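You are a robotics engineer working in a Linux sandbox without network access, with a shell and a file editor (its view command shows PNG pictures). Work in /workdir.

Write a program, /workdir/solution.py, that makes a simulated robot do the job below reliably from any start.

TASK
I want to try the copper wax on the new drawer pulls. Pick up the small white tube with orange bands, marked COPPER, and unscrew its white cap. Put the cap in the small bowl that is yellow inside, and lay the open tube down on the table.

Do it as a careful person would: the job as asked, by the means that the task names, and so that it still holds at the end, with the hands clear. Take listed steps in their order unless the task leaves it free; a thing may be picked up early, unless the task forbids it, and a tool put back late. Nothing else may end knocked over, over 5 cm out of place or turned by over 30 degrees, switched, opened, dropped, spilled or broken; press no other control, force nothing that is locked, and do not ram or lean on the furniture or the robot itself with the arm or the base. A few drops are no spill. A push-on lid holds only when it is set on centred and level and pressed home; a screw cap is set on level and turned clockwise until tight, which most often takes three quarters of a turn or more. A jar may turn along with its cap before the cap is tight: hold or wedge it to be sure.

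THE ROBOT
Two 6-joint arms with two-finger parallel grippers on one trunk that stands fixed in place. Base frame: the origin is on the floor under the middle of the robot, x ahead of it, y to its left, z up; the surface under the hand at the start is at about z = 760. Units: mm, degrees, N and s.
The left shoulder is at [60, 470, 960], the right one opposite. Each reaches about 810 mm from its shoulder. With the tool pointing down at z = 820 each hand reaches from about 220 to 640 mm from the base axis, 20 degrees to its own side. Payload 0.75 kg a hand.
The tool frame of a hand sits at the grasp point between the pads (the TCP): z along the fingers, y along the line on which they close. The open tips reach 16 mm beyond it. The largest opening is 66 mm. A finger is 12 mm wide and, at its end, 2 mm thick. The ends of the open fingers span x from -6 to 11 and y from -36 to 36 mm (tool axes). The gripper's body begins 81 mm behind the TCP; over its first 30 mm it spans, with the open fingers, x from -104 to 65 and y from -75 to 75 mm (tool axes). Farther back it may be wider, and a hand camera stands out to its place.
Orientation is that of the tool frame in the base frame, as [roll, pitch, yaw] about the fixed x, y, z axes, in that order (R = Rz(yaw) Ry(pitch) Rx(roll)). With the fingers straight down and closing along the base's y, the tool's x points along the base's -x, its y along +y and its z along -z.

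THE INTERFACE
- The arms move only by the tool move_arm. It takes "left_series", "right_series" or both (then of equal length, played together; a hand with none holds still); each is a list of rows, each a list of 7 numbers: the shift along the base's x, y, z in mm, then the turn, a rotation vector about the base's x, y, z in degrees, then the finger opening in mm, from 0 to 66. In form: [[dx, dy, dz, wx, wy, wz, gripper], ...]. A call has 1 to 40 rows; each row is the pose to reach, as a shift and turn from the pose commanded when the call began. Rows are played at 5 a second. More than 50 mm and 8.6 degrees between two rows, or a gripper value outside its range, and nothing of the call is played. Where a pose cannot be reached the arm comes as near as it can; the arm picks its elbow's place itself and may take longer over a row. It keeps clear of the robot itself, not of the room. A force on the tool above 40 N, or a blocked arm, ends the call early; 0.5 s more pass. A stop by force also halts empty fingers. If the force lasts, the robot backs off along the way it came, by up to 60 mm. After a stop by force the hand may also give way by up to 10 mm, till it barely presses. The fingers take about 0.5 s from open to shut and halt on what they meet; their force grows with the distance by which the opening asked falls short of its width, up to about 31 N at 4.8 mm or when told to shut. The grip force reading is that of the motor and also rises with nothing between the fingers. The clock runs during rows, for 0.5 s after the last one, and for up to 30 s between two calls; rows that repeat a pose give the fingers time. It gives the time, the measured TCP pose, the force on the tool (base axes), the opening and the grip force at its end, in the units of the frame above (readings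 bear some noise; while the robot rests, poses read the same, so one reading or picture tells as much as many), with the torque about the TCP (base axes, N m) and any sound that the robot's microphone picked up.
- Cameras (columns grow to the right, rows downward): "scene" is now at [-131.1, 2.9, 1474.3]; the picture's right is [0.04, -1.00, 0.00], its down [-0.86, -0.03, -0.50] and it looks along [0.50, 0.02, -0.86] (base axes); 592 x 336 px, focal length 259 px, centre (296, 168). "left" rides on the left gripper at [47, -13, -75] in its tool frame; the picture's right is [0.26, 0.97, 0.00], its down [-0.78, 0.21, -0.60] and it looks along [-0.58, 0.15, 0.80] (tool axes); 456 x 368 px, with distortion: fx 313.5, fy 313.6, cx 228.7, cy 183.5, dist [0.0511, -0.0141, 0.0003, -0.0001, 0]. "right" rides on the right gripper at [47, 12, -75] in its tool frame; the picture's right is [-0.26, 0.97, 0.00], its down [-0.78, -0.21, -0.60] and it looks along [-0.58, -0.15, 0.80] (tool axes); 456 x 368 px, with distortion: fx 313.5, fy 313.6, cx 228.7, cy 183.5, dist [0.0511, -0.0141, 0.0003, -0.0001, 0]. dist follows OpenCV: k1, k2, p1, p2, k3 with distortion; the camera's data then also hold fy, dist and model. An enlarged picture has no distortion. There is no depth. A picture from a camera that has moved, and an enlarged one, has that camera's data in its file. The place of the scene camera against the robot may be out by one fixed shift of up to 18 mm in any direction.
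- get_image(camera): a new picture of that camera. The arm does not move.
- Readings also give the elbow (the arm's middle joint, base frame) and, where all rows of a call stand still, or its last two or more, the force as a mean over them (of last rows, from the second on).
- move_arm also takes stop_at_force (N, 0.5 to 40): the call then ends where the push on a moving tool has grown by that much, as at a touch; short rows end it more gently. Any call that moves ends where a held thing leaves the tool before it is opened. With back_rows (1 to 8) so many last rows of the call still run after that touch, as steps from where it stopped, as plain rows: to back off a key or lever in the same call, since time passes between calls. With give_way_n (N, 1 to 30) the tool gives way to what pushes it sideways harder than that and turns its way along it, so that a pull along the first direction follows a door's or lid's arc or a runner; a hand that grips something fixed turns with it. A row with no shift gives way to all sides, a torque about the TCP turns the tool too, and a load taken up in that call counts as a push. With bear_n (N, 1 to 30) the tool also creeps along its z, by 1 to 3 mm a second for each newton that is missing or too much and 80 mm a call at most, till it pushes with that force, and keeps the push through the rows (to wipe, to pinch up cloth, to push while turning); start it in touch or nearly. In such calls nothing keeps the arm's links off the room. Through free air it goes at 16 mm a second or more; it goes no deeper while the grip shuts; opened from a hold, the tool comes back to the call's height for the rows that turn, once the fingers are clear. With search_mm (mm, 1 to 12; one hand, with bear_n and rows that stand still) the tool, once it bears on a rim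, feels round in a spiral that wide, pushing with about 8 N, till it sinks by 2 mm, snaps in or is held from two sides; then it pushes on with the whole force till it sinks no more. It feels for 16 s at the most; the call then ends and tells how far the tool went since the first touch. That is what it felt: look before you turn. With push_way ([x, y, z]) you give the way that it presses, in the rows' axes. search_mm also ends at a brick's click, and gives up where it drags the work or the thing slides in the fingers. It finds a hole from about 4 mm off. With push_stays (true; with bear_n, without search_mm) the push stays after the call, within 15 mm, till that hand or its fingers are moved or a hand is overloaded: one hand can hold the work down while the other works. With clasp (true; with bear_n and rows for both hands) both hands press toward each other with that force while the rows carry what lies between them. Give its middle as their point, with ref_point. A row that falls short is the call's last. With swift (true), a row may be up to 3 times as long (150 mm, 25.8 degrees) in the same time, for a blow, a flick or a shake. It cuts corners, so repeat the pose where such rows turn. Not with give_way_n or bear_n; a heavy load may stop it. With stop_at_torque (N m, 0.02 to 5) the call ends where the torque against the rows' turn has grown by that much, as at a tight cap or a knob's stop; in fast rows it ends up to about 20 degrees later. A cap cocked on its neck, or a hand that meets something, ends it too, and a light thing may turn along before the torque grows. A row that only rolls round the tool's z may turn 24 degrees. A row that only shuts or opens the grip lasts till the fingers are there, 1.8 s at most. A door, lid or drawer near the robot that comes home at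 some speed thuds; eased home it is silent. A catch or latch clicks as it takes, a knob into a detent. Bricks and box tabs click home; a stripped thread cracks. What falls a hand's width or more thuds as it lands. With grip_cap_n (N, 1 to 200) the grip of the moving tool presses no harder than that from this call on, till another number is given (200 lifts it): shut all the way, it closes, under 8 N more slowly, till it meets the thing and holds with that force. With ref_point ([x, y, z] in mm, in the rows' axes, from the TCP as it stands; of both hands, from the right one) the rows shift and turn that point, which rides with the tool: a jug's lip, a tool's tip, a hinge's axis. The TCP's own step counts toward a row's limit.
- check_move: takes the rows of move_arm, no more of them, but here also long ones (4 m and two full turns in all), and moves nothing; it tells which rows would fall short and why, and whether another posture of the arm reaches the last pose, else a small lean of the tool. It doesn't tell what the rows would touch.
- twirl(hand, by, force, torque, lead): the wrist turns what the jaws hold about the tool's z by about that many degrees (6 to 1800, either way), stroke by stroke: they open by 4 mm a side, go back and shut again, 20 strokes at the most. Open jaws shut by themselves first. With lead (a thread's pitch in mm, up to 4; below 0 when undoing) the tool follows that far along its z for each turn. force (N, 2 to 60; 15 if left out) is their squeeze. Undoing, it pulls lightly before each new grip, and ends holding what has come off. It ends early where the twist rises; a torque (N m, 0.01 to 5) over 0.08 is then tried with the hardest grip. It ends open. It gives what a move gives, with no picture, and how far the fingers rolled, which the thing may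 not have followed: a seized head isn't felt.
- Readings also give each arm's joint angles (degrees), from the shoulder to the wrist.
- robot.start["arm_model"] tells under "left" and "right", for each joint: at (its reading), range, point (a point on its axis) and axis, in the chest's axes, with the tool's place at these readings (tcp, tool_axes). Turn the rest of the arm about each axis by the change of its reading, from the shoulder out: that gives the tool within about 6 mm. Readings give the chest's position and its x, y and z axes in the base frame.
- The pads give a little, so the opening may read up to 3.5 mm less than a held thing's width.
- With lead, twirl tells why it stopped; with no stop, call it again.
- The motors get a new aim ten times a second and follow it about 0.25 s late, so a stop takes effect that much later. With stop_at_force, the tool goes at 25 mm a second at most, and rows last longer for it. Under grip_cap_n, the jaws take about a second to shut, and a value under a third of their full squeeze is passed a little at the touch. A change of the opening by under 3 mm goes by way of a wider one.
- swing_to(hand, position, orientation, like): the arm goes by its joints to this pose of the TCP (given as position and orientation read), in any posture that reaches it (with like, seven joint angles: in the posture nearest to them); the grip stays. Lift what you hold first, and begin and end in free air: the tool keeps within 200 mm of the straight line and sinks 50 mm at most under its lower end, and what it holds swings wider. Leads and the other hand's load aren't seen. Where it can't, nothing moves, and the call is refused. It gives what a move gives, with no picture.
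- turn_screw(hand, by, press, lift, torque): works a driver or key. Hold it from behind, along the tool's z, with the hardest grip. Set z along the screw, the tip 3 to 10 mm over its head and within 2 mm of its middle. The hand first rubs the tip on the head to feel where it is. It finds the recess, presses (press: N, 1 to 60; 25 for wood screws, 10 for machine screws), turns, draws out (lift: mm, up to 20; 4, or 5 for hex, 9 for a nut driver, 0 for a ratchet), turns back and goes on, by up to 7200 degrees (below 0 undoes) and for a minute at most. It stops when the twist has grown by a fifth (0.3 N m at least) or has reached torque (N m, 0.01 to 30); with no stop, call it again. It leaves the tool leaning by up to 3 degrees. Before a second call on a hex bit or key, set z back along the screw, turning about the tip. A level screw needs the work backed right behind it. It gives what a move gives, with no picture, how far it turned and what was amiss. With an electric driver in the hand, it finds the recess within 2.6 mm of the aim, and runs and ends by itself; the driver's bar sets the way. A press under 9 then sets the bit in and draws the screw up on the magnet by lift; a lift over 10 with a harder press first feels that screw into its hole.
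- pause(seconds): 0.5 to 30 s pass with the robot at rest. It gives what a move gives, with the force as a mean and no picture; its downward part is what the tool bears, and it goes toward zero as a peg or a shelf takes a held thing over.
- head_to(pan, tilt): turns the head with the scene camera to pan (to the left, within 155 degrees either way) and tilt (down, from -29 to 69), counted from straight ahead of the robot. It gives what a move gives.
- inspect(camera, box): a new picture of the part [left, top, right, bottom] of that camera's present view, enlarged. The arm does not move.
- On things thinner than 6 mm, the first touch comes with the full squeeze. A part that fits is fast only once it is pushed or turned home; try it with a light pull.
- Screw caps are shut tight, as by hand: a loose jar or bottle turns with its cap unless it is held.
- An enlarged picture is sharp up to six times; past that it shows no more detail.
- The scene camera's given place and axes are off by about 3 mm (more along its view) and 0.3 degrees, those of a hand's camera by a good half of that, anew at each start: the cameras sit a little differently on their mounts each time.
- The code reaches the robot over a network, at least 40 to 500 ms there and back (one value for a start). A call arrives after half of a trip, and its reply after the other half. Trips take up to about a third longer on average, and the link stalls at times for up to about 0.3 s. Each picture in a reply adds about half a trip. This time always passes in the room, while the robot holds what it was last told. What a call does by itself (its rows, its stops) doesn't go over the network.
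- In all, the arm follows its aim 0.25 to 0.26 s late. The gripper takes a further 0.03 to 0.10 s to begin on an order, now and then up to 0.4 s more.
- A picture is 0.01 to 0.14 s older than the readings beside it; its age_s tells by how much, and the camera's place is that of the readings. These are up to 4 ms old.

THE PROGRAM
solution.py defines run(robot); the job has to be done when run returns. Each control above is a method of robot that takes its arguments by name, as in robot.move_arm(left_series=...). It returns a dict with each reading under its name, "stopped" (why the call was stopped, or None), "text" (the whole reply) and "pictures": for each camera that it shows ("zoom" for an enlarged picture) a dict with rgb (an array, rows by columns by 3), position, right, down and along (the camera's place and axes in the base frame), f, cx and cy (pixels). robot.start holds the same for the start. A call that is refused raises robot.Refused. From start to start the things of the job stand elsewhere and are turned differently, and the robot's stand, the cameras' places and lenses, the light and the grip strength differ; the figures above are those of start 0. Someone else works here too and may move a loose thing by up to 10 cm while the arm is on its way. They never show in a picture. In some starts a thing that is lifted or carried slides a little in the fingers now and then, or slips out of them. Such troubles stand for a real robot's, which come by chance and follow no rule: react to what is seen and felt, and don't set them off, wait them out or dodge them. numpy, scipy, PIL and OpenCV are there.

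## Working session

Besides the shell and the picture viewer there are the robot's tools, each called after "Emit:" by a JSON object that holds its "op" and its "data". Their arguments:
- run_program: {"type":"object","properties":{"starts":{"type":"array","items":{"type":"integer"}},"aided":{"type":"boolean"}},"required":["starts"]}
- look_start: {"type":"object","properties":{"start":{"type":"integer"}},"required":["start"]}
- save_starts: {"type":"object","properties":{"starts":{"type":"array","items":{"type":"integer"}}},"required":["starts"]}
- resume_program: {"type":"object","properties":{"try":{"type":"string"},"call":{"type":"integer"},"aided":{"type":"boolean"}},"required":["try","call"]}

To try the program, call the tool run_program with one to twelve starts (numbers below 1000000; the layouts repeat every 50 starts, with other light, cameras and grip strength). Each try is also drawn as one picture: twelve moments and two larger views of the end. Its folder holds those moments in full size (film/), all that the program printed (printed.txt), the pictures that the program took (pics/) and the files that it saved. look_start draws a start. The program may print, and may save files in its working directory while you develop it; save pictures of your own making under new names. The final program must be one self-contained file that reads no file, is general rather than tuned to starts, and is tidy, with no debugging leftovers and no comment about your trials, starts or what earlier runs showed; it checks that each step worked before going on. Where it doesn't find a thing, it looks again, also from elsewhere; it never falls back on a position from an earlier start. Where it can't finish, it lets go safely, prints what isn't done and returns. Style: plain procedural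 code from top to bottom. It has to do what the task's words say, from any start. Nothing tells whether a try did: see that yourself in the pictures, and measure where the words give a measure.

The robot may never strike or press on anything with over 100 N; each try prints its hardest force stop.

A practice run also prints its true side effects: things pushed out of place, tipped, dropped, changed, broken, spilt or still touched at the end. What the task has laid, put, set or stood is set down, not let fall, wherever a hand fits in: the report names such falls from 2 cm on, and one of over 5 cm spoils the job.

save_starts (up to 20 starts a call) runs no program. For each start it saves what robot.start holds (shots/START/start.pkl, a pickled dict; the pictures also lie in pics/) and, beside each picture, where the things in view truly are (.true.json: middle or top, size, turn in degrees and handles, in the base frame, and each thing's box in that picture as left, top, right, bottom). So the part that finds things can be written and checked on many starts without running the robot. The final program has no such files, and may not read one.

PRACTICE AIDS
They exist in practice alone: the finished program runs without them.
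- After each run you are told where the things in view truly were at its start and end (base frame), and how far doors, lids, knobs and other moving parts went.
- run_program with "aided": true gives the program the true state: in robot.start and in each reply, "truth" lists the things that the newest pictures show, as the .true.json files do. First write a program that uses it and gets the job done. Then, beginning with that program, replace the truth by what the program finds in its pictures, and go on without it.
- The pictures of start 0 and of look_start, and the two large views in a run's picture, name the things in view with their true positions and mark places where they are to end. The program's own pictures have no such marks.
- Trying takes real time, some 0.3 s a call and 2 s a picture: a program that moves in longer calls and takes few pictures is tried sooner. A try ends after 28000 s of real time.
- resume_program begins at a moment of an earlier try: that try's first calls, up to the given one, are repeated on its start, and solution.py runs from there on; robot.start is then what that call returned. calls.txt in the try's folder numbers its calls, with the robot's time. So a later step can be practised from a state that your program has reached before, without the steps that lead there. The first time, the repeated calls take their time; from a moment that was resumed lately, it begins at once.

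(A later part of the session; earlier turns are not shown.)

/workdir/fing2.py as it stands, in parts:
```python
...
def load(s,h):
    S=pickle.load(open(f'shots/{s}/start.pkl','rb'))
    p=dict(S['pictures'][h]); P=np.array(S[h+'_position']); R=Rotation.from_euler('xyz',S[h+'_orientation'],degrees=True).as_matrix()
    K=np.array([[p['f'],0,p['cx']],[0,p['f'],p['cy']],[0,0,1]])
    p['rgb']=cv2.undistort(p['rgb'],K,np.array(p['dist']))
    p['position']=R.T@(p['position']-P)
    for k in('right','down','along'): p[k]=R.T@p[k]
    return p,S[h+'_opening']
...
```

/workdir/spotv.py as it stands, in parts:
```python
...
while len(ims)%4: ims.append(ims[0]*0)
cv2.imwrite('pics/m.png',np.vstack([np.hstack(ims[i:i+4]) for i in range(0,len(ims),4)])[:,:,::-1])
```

Emit:
{"op": "run_program", "data": {"starts": [40,41,42,43,44,45,46,47,48,49]}}

```text
start 40: the program ran to its end; ended at 273 s after 157 calls; force stops 0; side effects: none; picture: runs/037_start40/film.png
truly, at the start (base frame, mm): copper wax tube middle [412.0, -73.0, 767.0], turned -135.0 degrees; small bowl middle [345.0, 217.0, 783.0], turned -82.0 degrees; tube cap middle [385.0, -47.0, 772.0], turned -135.0 degrees; empty sleeve middle [560.0, -328.0, 761.0]; pull sleeve middle [627.0, 32.0, 770.0]; wrapped cup pull middle [630.0, 43.0, 772.0], turned -110.0 degrees; cup pull middle [620.0, 168.0, 771.0], turned 10.0 degrees; pull sleeve middle [619.0, -143.0, 770.0]; wrapped cup pull middle [622.0, -154.0, 772.0], turned 100.0 degrees
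truly, at the end (base frame, mm): copper wax tube middle [428.0, -62.0, 767.0], turned -136.0 degrees; small bowl middle [345.0, 217.0, 783.0], turned -82.0 degrees; tube cap middle [345.0, 220.0, 774.0], turned -17.0 degrees; empty sleeve middle [560.0, -328.0, 761.0]; cross screwdriver middle [600.0, -650.0, 775.0], turned -80.0 degrees
Trouble: the right hand was stopped: stopped in row 10 (right hand): the held thing left the tool; the commanded pose is now the measured one
Done: the cap is in the bowl and the open tube lies on the table.

start 41: the program ran to its end; ended at 299 s after 192 calls; force stops 0; side effects: none; picture: runs/037_start41/film.png
truly, at the start (base frame, mm): copper wax tube middle [462.0, 27.0, 767.0], turned -135.0 degrees; small bowl middle [416.0, 251.0, 783.0], turned 29.0 degrees; tube cap middle [435.0, 53.0, 772.0], turned -135.0 degrees; empty sleeve middle [610.0, -228.0, 761.0]; cup pull middle [670.0, 268.0, 771.0], turned 10.0 degrees; wrapped cup pull middle [680.0, 143.0, 772.0], turned -110.0 degrees; pull sleeve middle [677.0, 132.0, 770.0]; pull sleeve middle [670.0, -43.0, 770.0]; wrapped cup pull middle [672.0, -54.0, 772.0], turned 100.0 degrees
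truly, at the end (base frame, mm): copper wax tube middle [422.0, -58.0, 767.0], turned -146.0 degrees; small bowl middle [416.0, 251.0, 783.0], turned 29.0 degrees; tube cap middle [417.0, 249.0, 774.0], turned -27.0 degrees; empty sleeve middle [610.0, -228.0, 761.0]; cross screwdriver middle [650.0, -550.0, 775.0], turned -80.0 degrees
Trouble: the left hand was stopped: stopped in row 10 (left hand): the held thing left the tool; the commanded pose is now the measured one
Done: the cap is in the bowl and the open tube lies on the table.

start 42: the program ran to its end; ended at 248 s after 148 calls; force stops 0; side effects: none; picture: runs/037_start42/film.png
truly, at the start (base frame, mm): copper wax tube middle [462.0, -23.0, 767.0], turned -135.0 degrees; small bowl middle [371.0, 262.0, 783.0], turned 179.0 degrees; empty sleeve middle [610.0, -278.0, 761.0]; cup pull middle [670.0, 218.0, 771.0], turned 10.0 degrees; wrapped cup pull middle [680.0, 93.0, 772.0], turned -110.0 degrees; pull sleeve middle [677.0, 82.0, 770.0]; pull sleeve middle [670.0, -93.0, 770.0]; wrapped cup pull middle [672.0, -104.0, 772.0], turned 100.0 degrees; cup pull middle [736.0, 309.0, 771.0], turned -168.0 degrees
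truly, at the end (base frame, mm): copper wax tube middle [424.0, -57.0, 767.0], turned -140.0 degrees; small bowl middle [371.0, 262.0, 783.0], turned 179.0 degrees; tube cap middle [368.0, 262.0, 774.0], turned -20.0 degrees; empty sleeve middle [610.0, -278.0, 761.0]
Done: the cap is in the bowl and the open tube lies on the table.

start 43: the program ran to its end; ended at 231 s after 143 calls; force stops 0; side effects: none; picture: runs/037_start43/film.png
truly, at the start (base frame, mm): copper wax tube middle [512.0, -23.0, 767.0], turned -135.0 degrees; small bowl middle [402.0, 183.0, 783.0], turned 168.0 degrees; tube cap middle [485.0, 3.0, 772.0], turned -135.0 degrees; empty sleeve middle [660.0, -278.0, 761.0]; pull sleeve middle [720.0, -93.0, 770.0]; wrapped cup pull middle [722.0, -104.0, 772.0], turned 100.0 degrees; pull sleeve middle [727.0, 82.0, 770.0]
truly, at the end (base frame, mm): copper wax tube middle [422.0, -65.0, 767.0], turned -139.0 degrees; small bowl middle [402.0, 183.0, 783.0], turned 168.0 degrees; tube cap middle [403.0, 185.0, 774.0], turned 5.0 degrees; empty sleeve middle [660.0, -278.0, 761.0]
Done: the cap is in the bowl and the open tube lies on the table.

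start 44: the program ran to its end; ended at 336 s after 222 calls; force stops 0; side effects: none; picture: runs/037_start44/film.png
truly, at the start (base frame, mm): copper wax tube middle [512.0, -23.0, 767.0], turned -135.0 degrees; small bowl middle [438.0, 113.0, 783.0], turned 128.0 degrees
truly, at the end (base frame, mm): copper wax tube middle [421.0, -54.0, 767.0], turned -149.0 degrees; small bowl middle [532.0, 127.0, 783.0], turned 128.0 degrees; tube cap middle [533.0, 125.0, 774.0], turned -38.0 degrees; empty sleeve middle [660.0, -278.0, 761.0]
Trouble: the tube is not in the right hand
Trouble: the right hand was stopped: stopped in row 10 (right hand): the held thing left the tool; the commanded pose is now the measured one
Done: the cap is in the bowl and the open tube lies on the table.

start 45: the program ran to its end; ended at 193 s after 124 calls; force stops 0; side effects: none; picture: runs/037_start45/film.png
truly, at the start (base frame, mm): copper wax tube middle [412.0, -73.0, 767.0], turned -135.0 degrees; small bowl middle [305.0, 71.0, 783.0], turned 24.0 degrees; tube cap middle [385.0, -47.0, 772.0], turned -135.0 degrees; cup pull middle [620.0, 168.0, 771.0], turned 10.0 degrees; wrapped cup pull middle [630.0, 43.0, 772.0], turned -110.0 degrees; pull sleeve middle [627.0, 32.0, 770.0]; empty sleeve middle [560.0, -328.0, 761.0]; pull sleeve middle [619.0, -143.0, 770.0]; wrapped cup pull middle [622.0, -154.0, 772.0], turned 100.0 degrees
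truly, at the end (base frame, mm): copper wax tube middle [421.0, -56.0, 767.0], turned -147.0 degrees; small bowl middle [305.0, 71.0, 783.0], turned 24.0 degrees; empty sleeve middle [560.0, -328.0, 761.0]; tube cap middle [300.0, 72.0, 774.0], turned -54.0 degrees; cross screwdriver middle [600.0, -650.0, 775.0], turned -80.0 degrees
Done: the cap is in the bowl and the open tube lies on the table.

start 46: the program ran to its end; ended at 241 s after 159 calls; force stops 0; side effects: none; picture: runs/037_start46/film.png
truly, at the start (base frame, mm): copper wax tube middle [512.0, -23.0, 767.0], turned -135.0 degrees; small bowl middle [444.0, 190.0, 783.0], turned 26.0 degrees; tube cap middle [485.0, 3.0, 772.0], turned -135.0 degrees; empty sleeve middle [660.0, -278.0, 761.0]
truly, at the end (base frame, mm): copper wax tube middle [424.0, -60.0, 767.0], turned -148.0 degrees; small bowl middle [444.0, 190.0, 783.0], turned 26.0 degrees; tube cap middle [439.0, 189.0, 774.0], turned -41.0 degrees; empty sleeve middle [660.0, -278.0, 761.0]
Done: the cap is in the bowl and the open tube lies on the table.

start 47: the program ran to its end; ended at 371 s after 179 calls; force stops 0; side effects: none; picture: runs/037_start47/film.png
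truly, at the start (base frame, mm): copper wax tube middle [412.0, 27.0, 767.0], turned -135.0 degrees; small bowl middle [299.0, 219.0, 783.0], turned 8.0 degrees; tube cap middle [385.0, 53.0, 772.0], turned -135.0 degrees; empty sleeve middle [560.0, -228.0, 761.0]; pull sleeve middle [620.0, -43.0, 770.0]; wrapped cup pull middle [622.0, -54.0, 772.0], turned 100.0 degrees; cup pull middle [619.0, 268.0, 771.0], turned 10.0 degrees; wrapped cup pull middle [630.0, 143.0, 772.0], turned -110.0 degrees; pull sleeve middle [627.0, 132.0, 770.0]
truly, at the end (base frame, mm): copper wax tube middle [421.0, -52.0, 767.0], turned -145.0 degrees; small bowl middle [299.0, 219.0, 783.0], turned 8.0 degrees; tube cap middle [295.0, 216.0, 774.0], turned -46.0 degrees; empty sleeve middle [560.0, -228.0, 761.0]; cross screwdriver middle [600.0, -550.0, 775.0], turned -80.0 degrees; cup pull middle [619.0, 268.0, 771.0], turned 10.0 degrees
Trouble: the tube is not in the left hand
Trouble: the right hand was stopped: stopped in row 11 (right hand): the held thing left the tool; the commanded pose is now the measured one
Done: the cap is in the bowl and the open tube lies on the table.

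start 48: the program ran to its end; ended at 190 s after 119 calls; force stops 0; side effects: none; picture: runs/037_start48/film.png
truly, at the start (base frame, mm): copper wax tube middle [412.0, -23.0, 767.0], turned -135.0 degrees; small bowl middle [377.0, 272.0, 783.0], turned 151.0 degrees; tube cap middle [385.0, 3.0, 772.0], turned -135.0 degrees; empty sleeve middle [560.0, -278.0, 761.0]; pull sleeve middle [620.0, -93.0, 770.0]; wrapped cup pull middle [622.0, -104.0, 772.0], turned 100.0 degrees; wrapped cup pull middle [630.0, 93.0, 772.0], turned -110.0 degrees; pull sleeve middle [627.0, 82.0, 770.0]; cup pull middle [620.0, 218.0, 771.0], turned 10.0 degrees
truly, at the end (base frame, mm): copper wax tube middle [419.0, -64.0, 767.0], turned -143.0 degrees; small bowl middle [377.0, 272.0, 783.0], turned 151.0 degrees; tube cap middle [376.0, 276.0, 774.0], turned -28.0 degrees; empty sleeve middle [560.0, -278.0, 761.0]; cross screwdriver middle [600.0, -600.0, 775.0], turned -80.0 degrees; cup pull middle [620.0, 218.0, 771.0], turned 10.0 degrees
Done: the cap is in the bowl and the open tube lies on the table.

start 49: the program ran to its end; ended at 347 s after 232 calls; force stops 0; side effects: none; picture: runs/037_start49/film.png
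truly, at the start (base frame, mm): copper wax tube middle [412.0, -73.0, 767.0], turned -135.0 degrees; small bowl middle [432.0, 184.0, 783.0], turned 43.0 degrees; tube cap middle [385.0, -47.0, 772.0], turned -135.0 degrees; wrapped cup pull middle [630.0, 43.0, 772.0], turned -110.0 degrees; pull sleeve middle [627.0, 32.0, 770.0]; cup pull middle [620.0, 168.0, 771.0], turned 10.0 degrees; pull sleeve middle [619.0, -143.0, 770.0]; wrapped cup pull middle [622.0, -154.0, 772.0], turned 100.0 degrees; empty sleeve middle [560.0, -328.0, 761.0]; cup pull middle [686.0, 259.0, 771.0], turned -168.0 degrees
truly, at the end (base frame, mm): copper wax tube middle [422.0, -58.0, 767.0], turned 31.0 degrees; small bowl middle [432.0, 184.0, 783.0], turned 43.0 degrees; tube cap middle [424.0, 189.0, 774.0], turned 166.0 degrees; empty sleeve middle [560.0, -328.0, 761.0]; cross screwdriver middle [600.0, -650.0, 775.0], turned -80.0 degrees
Trouble: the right hand was stopped: stopped in row 10 (right hand): the held thing left the tool; the commanded pose is now the measured one
Trouble: the left hand was stopped: stopped in row 3 (right hand): the held thing left the tool; the commanded pose is now the measured one
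Done: the cap is in the bowl and the open tube lies on the table.
```

```bash
cd /workdir; cmp solution.py runs/037_start40/solution.py && echo same; ls runs | tail -11; ls runs/037_start49/pics | tail -12; grep -n -E "left the tool" runs/037_start*/calls.txt | cut -c1-200; head -3 runs/037_start49/calls.txt | cut -c1-250
```

```text
same
036_start89
037_start40
037_start41
037_start42
037_start43
037_start44
037_start45
037_start46
037_start47
037_start48
037_start49
248_left.json
248_left.png
252_zoom.json
252_zoom.png
253_zoom.json
253_zoom.png
257_right.json
257_right.png
259_zoom.json
259_zoom.png
266_zoom.json
266_zoom.png
1 3.0 s swing_to
2 4.6 s swing_to
3 5.8 s head_to
```

View /workdir/runs/037_start44/film.png

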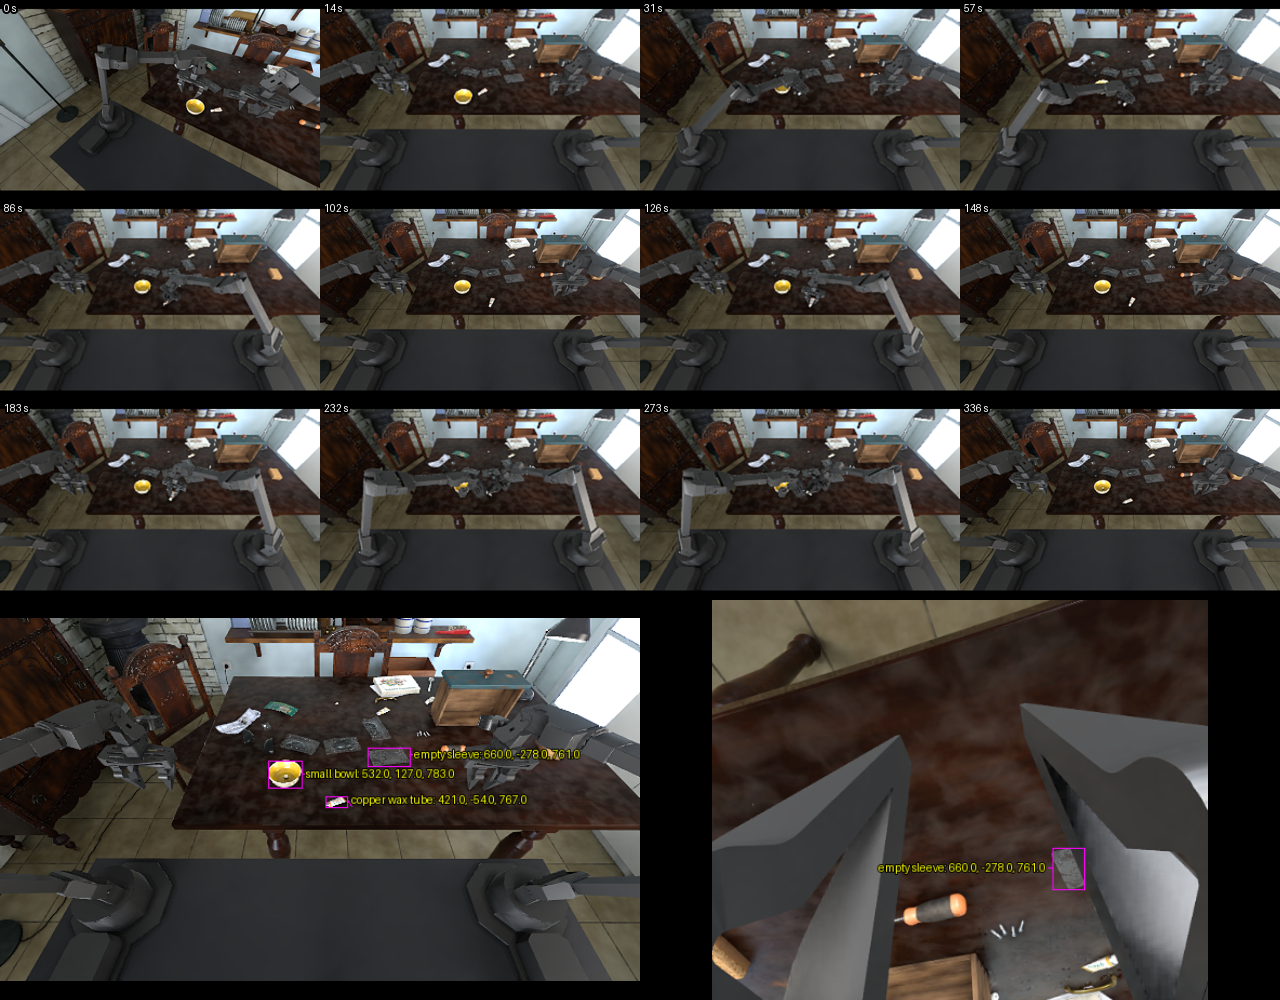

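```bash
cd /workdir && cat > finalv.py <<'EOF'
import glob,cv2,numpy as np,sys
tiles=[]
for d in sorted(glob.glob(f'runs/{sys.argv[1]}_*')):
    Z=sorted(glob.glob(d+'/pics/*_zoom.png'),key=lambda f:int(f.split('/')[-1].split('_')[0]))
    ims=[cv2.imread(f) for f in Z]
    def yel(im):
        h,s,v=cv2.split(cv2.cvtColor(im,cv2.COLOR_BGR2HSV)); return ((h>17)&(h<38)&(s>130)&(v>70)).mean()
    bowl=[im for im in ims if im.shape[:2]==(368,456) and yel(im)>0.15][-1]
    pair=np.vstack([cv2.resize(bowl,(380,307)),cv2.resize(ims[-1],(380,307))])
    tiles.append(cv2.putText(pair,d.split('_')[-1],(8,24),0,0.8,(0,255,0),2))
while len(tiles)%5: tiles.append(tiles[0]*0)
cv2.imwrite('pics/m.png',np.vstack([np.hstack(tiles[i:i+5]) for i in range(0,len(tiles),5)]))
EOF
python3 finalv.py 037; awk '$4!="move_arm" && $4!="inspect"' runs/037_start49/calls.txt | tr '\n' ';' | cut -c1-900
```

```text
1 3.0 s swing_to;2 4.6 s swing_to;3 5.8 s head_to;4 6.0 s get_image;7 7.7 s head_to;8 7.8 s get_image;33 45.4 s pause;34 46.2 s swing_to;38 55.6 s swing_to;39 56.7 s head_to;40 56.8 s get_image;43 58.5 s head_to;44 58.6 s get_image;95 132.4 s pause;99 141.9 s swing_to;103 150.8 s swing_to;104 151.8 s head_to;105 151.9 s get_image;108 153.6 s head_to;109 153.7 s get_image;214 313.7 s get_image;222 327.1 s get_image;Traceback (most recent call last):
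  File "/workdir/finalv.py", line 8, in <module>
    bowl=[im for im in ims if im.shape[:2]==(368,456) and yel(im)>0.15][-1]
         ~~~~~~~~~~~~~~~~~~~~~~~~~~~~~~~~~~~~~~~~~~~~~~~~~~~~~~~~~~~~~~^^^^
IndexError: list index out of range
```

View /workdir/pics/m.png

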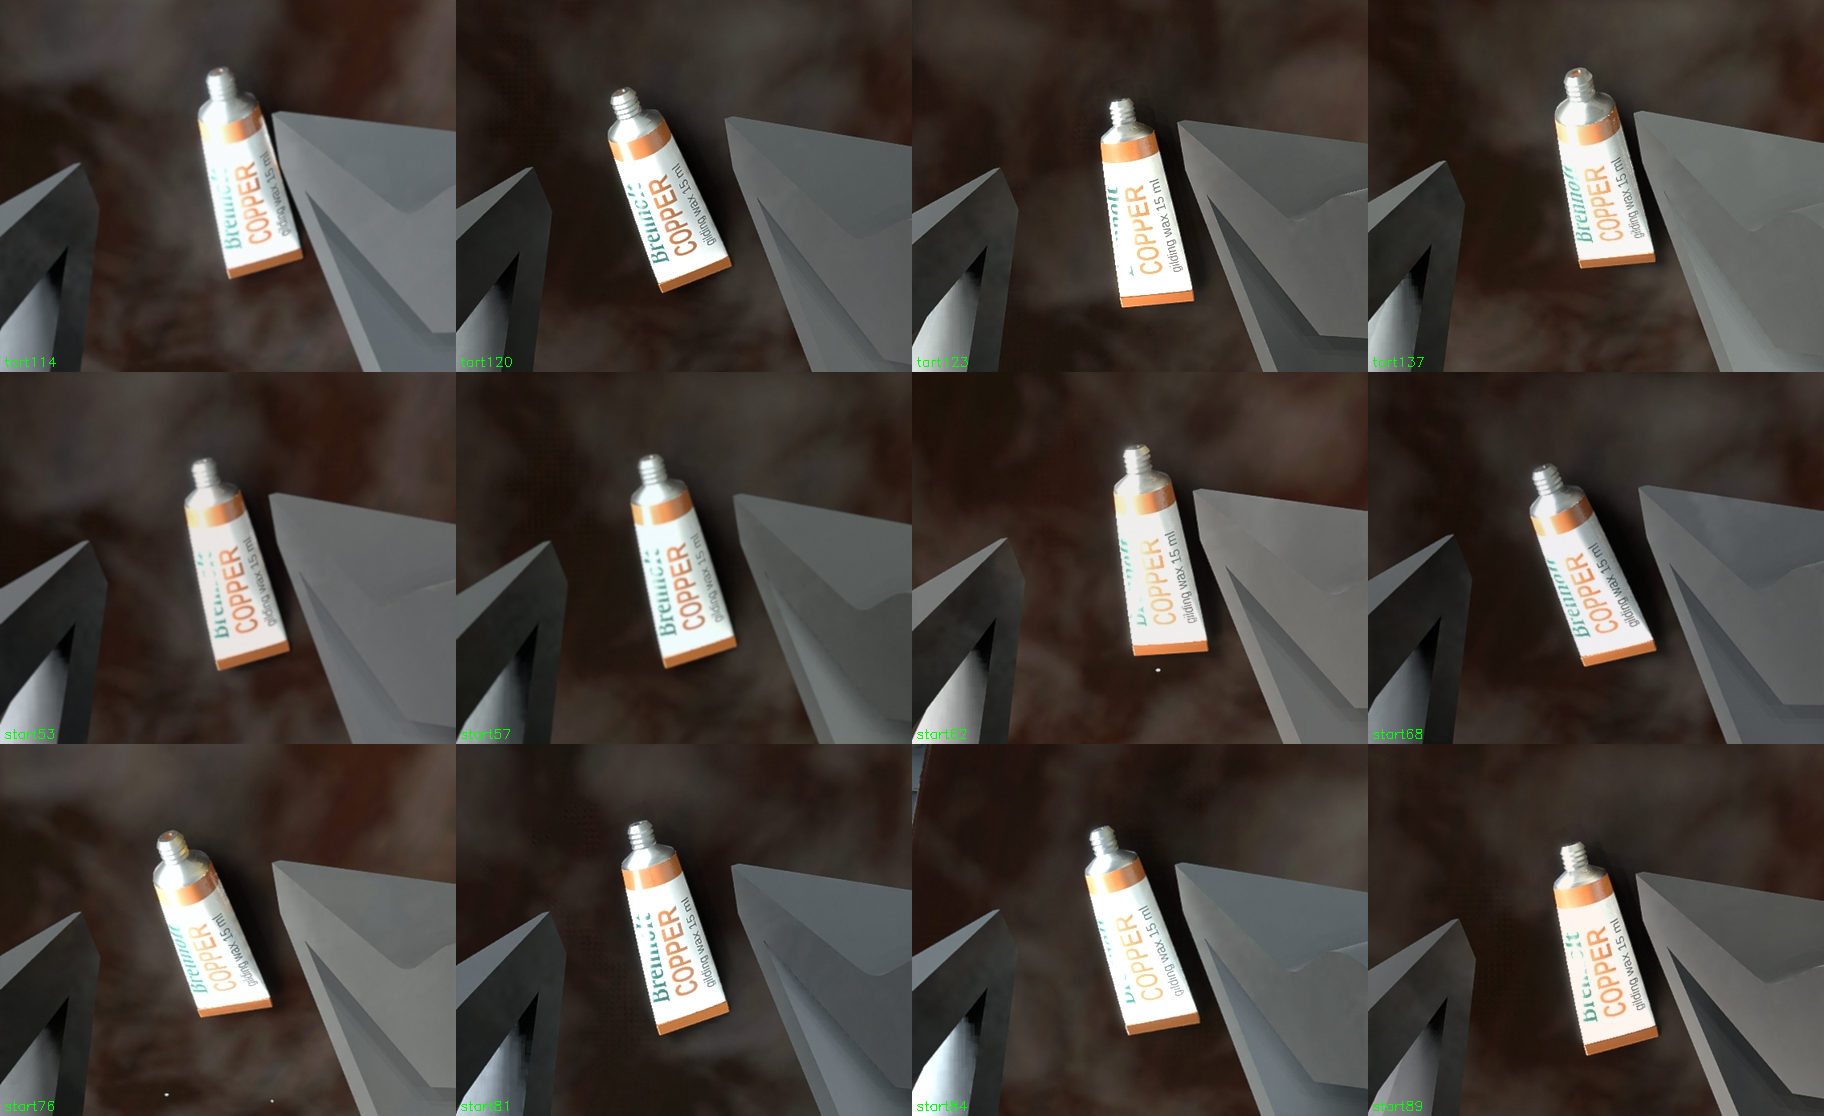

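View /workdir/runs/037_start49/film.png

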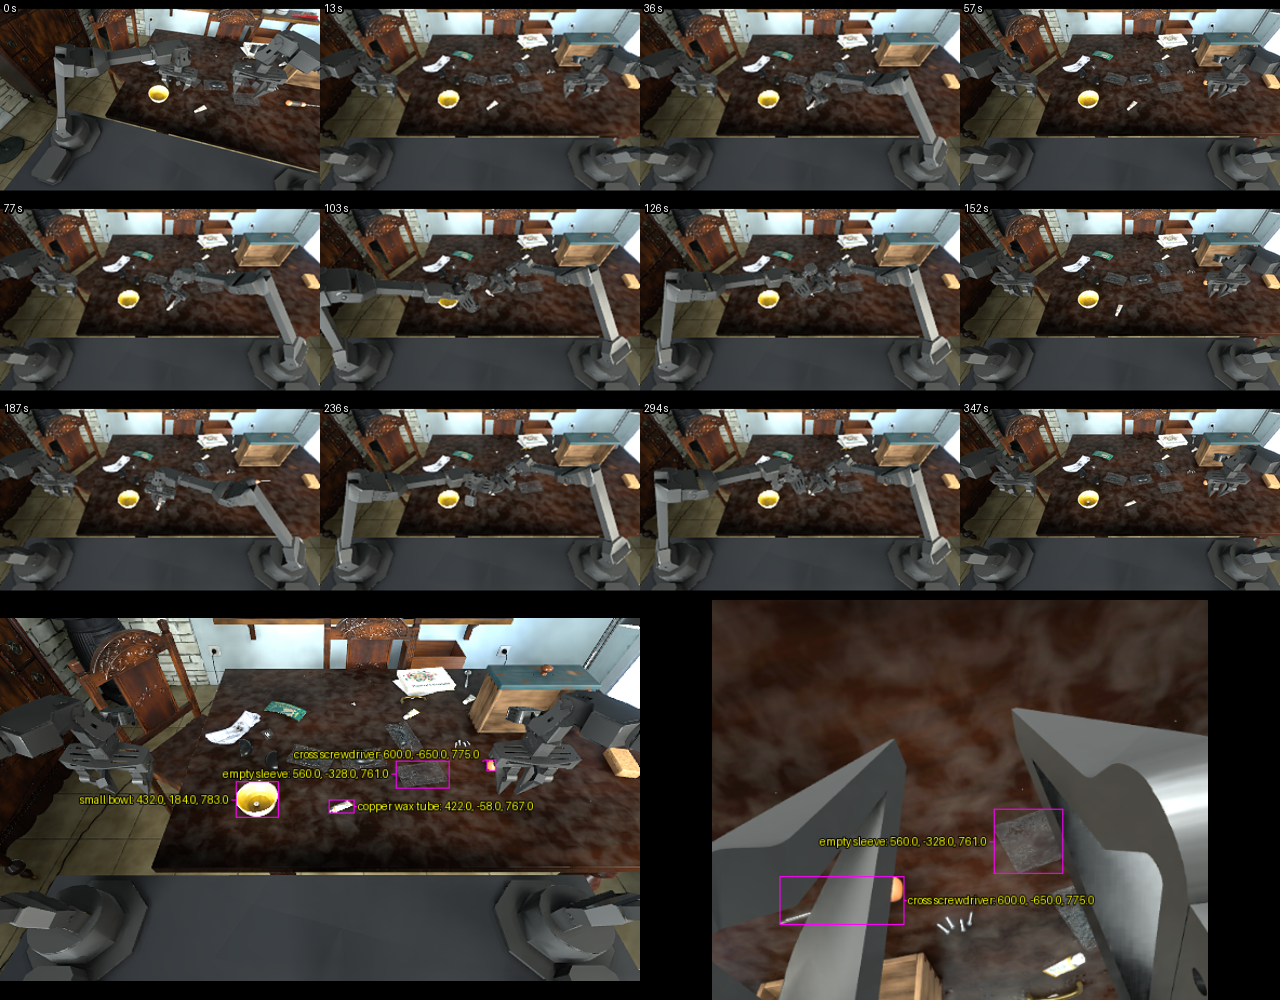

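```bash
cd /workdir && python3 - <<'EOF'
import cv2,glob
print({cv2.imread(f).shape for f in glob.glob('runs/037_start49/pics/*_zoom.png')})
EOF
sed -i 's/if im.shape\[:2\]==(368,456) and yel(im)>0.15/if yel(im)>0.15/' finalv.py && python3 finalv.py 037 && cp pics/m.png pics/final037.png; sed -n 72,97p runs/037_start49/calls.txt | tr '\n' ';'; echo; ls runs/037_start49/pics/*.png | xargs -n1 basename | tr '\n' ' '; cat runs/037_start49/pics/266_zoom.json | head -c 600
```

```text
{(336, 592, 3), (373, 456, 3)}
72 107.2 s move_arm;73 108.0 s move_arm;74 108.0 s inspect;75 110.9 s move_arm;76 111.7 s move_arm;77 111.8 s inspect;78 114.6 s move_arm;79 115.8 s move_arm;80 116.6 s move_arm;81 116.7 s inspect;82 118.3 s move_arm;83 119.5 s move_arm;84 120.7 s move_arm;85 121.5 s move_arm;86 121.6 s inspect;87 123.2 s move_arm;88 124.4 s move_arm;89 125.6 s move_arm;90 126.4 s move_arm;91 126.5 s inspect;92 128.1 s move_arm;93 129.3 s move_arm;94 130.8 s move_arm;95 132.4 s pause;96 134.1 s move_arm;97 136.1 s move_arm;
000_left.png 000_right.png 000_scene.png 005_scene.png 006_zoom.png 007_zoom.png 009_scene.png 010_zoom.png 011_zoom.png 013_zoom.png 016_zoom.png 019_zoom.png 024_zoom.png 030_zoom.png 034_zoom.png 037_zoom.png 049_scene.png 050_zoom.png 051_zoom.png 053_scene.png 054_zoom.png 055_zoom.png 057_zoom.png 060_zoom.png 063_zoom.png 068_zoom.png 072_zoom.png 075_zoom.png 078_zoom.png 079_zoom.png 083_zoom.png 087_zoom.png 090_zoom.png 094_zoom.png 098_zoom.png 104_zoom.png 110_zoom.png 127_scene.png 128_zoom.png 129_zoom.png 131_scene.png 132_zoom.png 133_zoom.png 134_zoom.png 137_zoom.png 141_zoom.png 146_zoom.png 149_zoom.png 152_zoom.png 155_zoom.png 156_zoom.png 159_zoom.png 163_zoom.png 166_zoom.png 169_zoom.png 177_zoom.png 184_zoom.png 187_zoom.png 190_zoom.png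 200_zoom.png 203_zoom.png 208_zoom.png 213_zoom.png 216_zoom.png 219_zoom.png 229_zoom.png 231_zoom.png 233_zoom.png 236_zoom.png 237_zoom.png 241_zoom.png 245_zoom.png 248_left.png 252_zoom.png 253_zoom.png 257_right.png 259_zoom.png 266_zoom.png {"position": [366.2, 19.7, 931.4], "right": [0.935, 0.3493, 0.0621], "down": [0.2503, -0.7735, 0.5823], "along": [0.2515, -0.5288, -0.8106], "f": 577.0, "cx": 187.8, "cy": 259.5, "age_s": 0.101}
```

View /workdir/pics/final037.png

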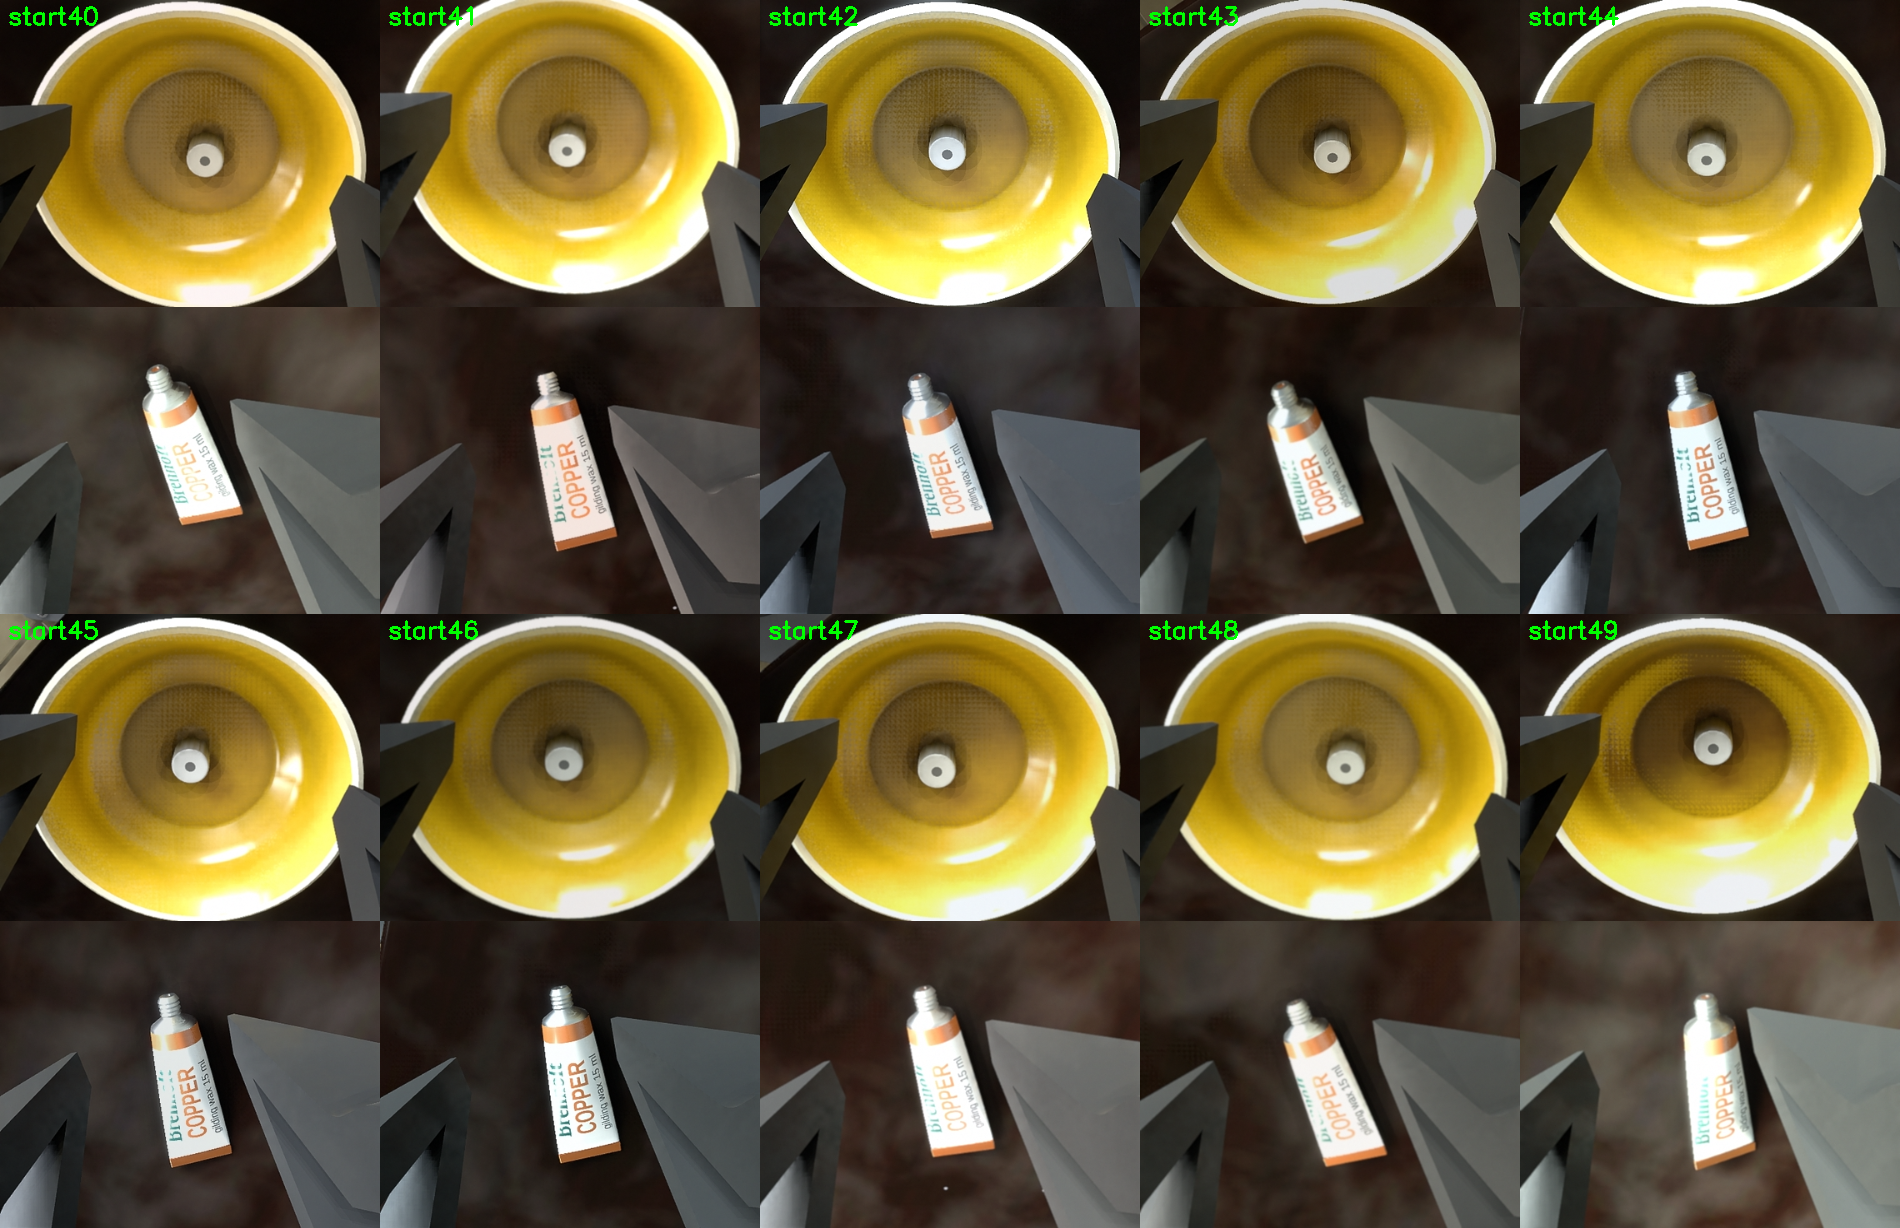

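```bash
cd /workdir && python3 - <<'EOF'
import cv2,numpy as np,json
ims=[]
for n in ('075','078','079','083','087','090','094','098','104','110'):
    im=cv2.resize(cv2.imread(f'runs/037_start49/pics/{n}_zoom.png'),(380,311)); ims.append(cv2.putText(im,n,(8,24),0,0.8,(0,255,0),2))
    print(n,json.load(open(f'runs/037_start49/pics/{n}_zoom.json'))['position'])
cv2.imwrite('pics/s49.png',np.vstack([np.hstack(ims[:5]),np.hstack(ims[5:])]))
EOF
```

```text
075 [388.6, -35.2, 864.8]
078 [389.2, -34.6, 934.3]
079 [389.2, -34.7, 935.0]
083 [455.6, -87.5, 949.4]
087 [295.4, 97.8, 917.9]
090 [329.9, 87.2, 943.0]
094 [340.9, 68.8, 958.7]
098 [352.6, 45.0, 951.9]
104 [354.5, 40.6, 935.9]
110 [358.4, 39.8, 938.6]
```

View /workdir/pics/s49.png

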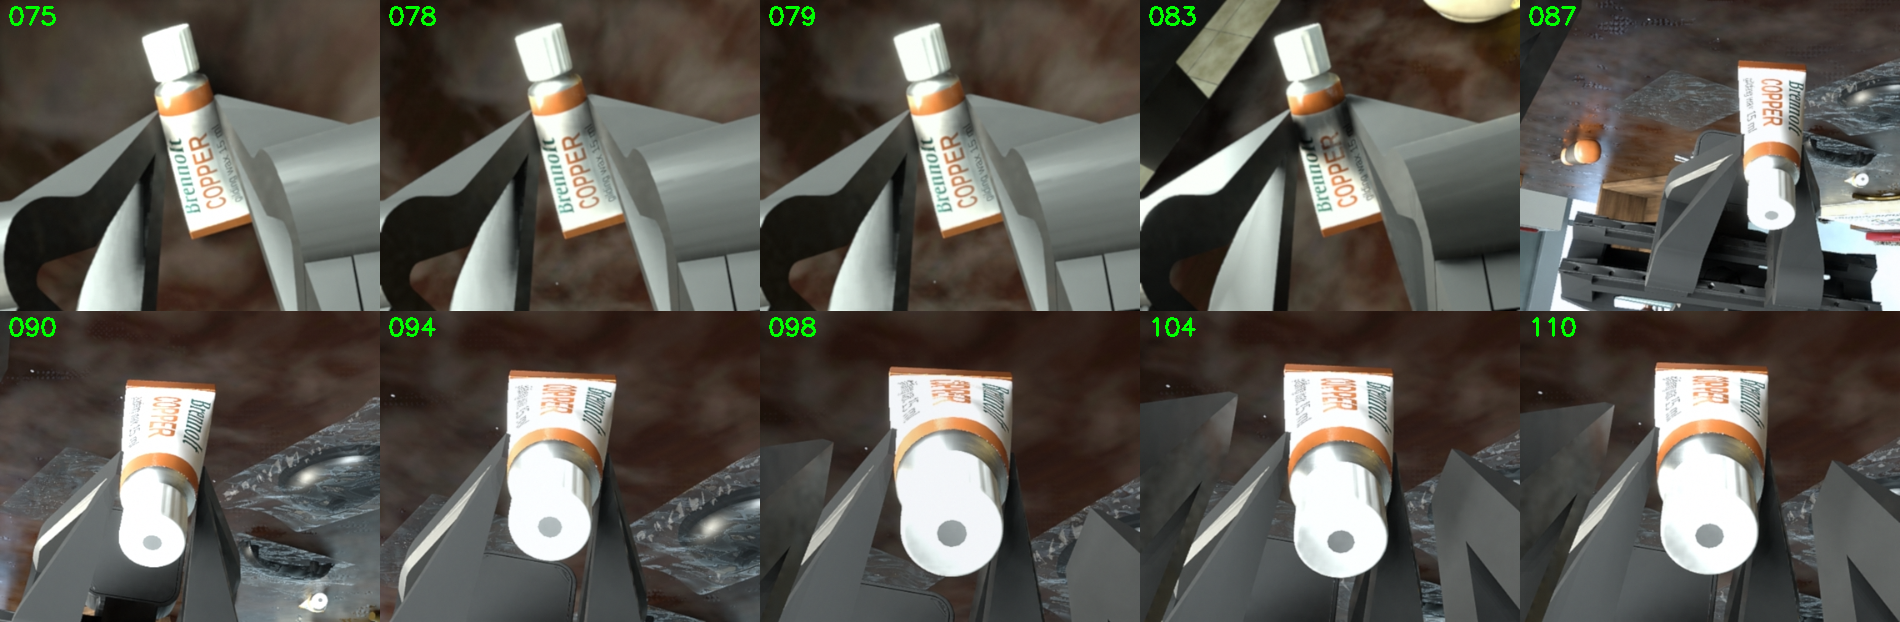

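```bash
cd /workdir && wc -l solution.py && for d in runs/037_start*; do cmp -s solution.py $d/solution.py && echo "$d same" || echo "$d DIFFERENT"; done; python3 -c "import ast;ast.parse(open('solution.py').read());print('parses')"; grep -nE "truth|open\(|pickle|imwrite|\.save\(" solution.py | head
```

```text
1133 solution.py
runs/037_start40 same
runs/037_start41 same
runs/037_start42 same
runs/037_start43 same
runs/037_start44 same
runs/037_start45 same
runs/037_start46 same
runs/037_start47 same
runs/037_start48 same
runs/037_start49 same
parses
```

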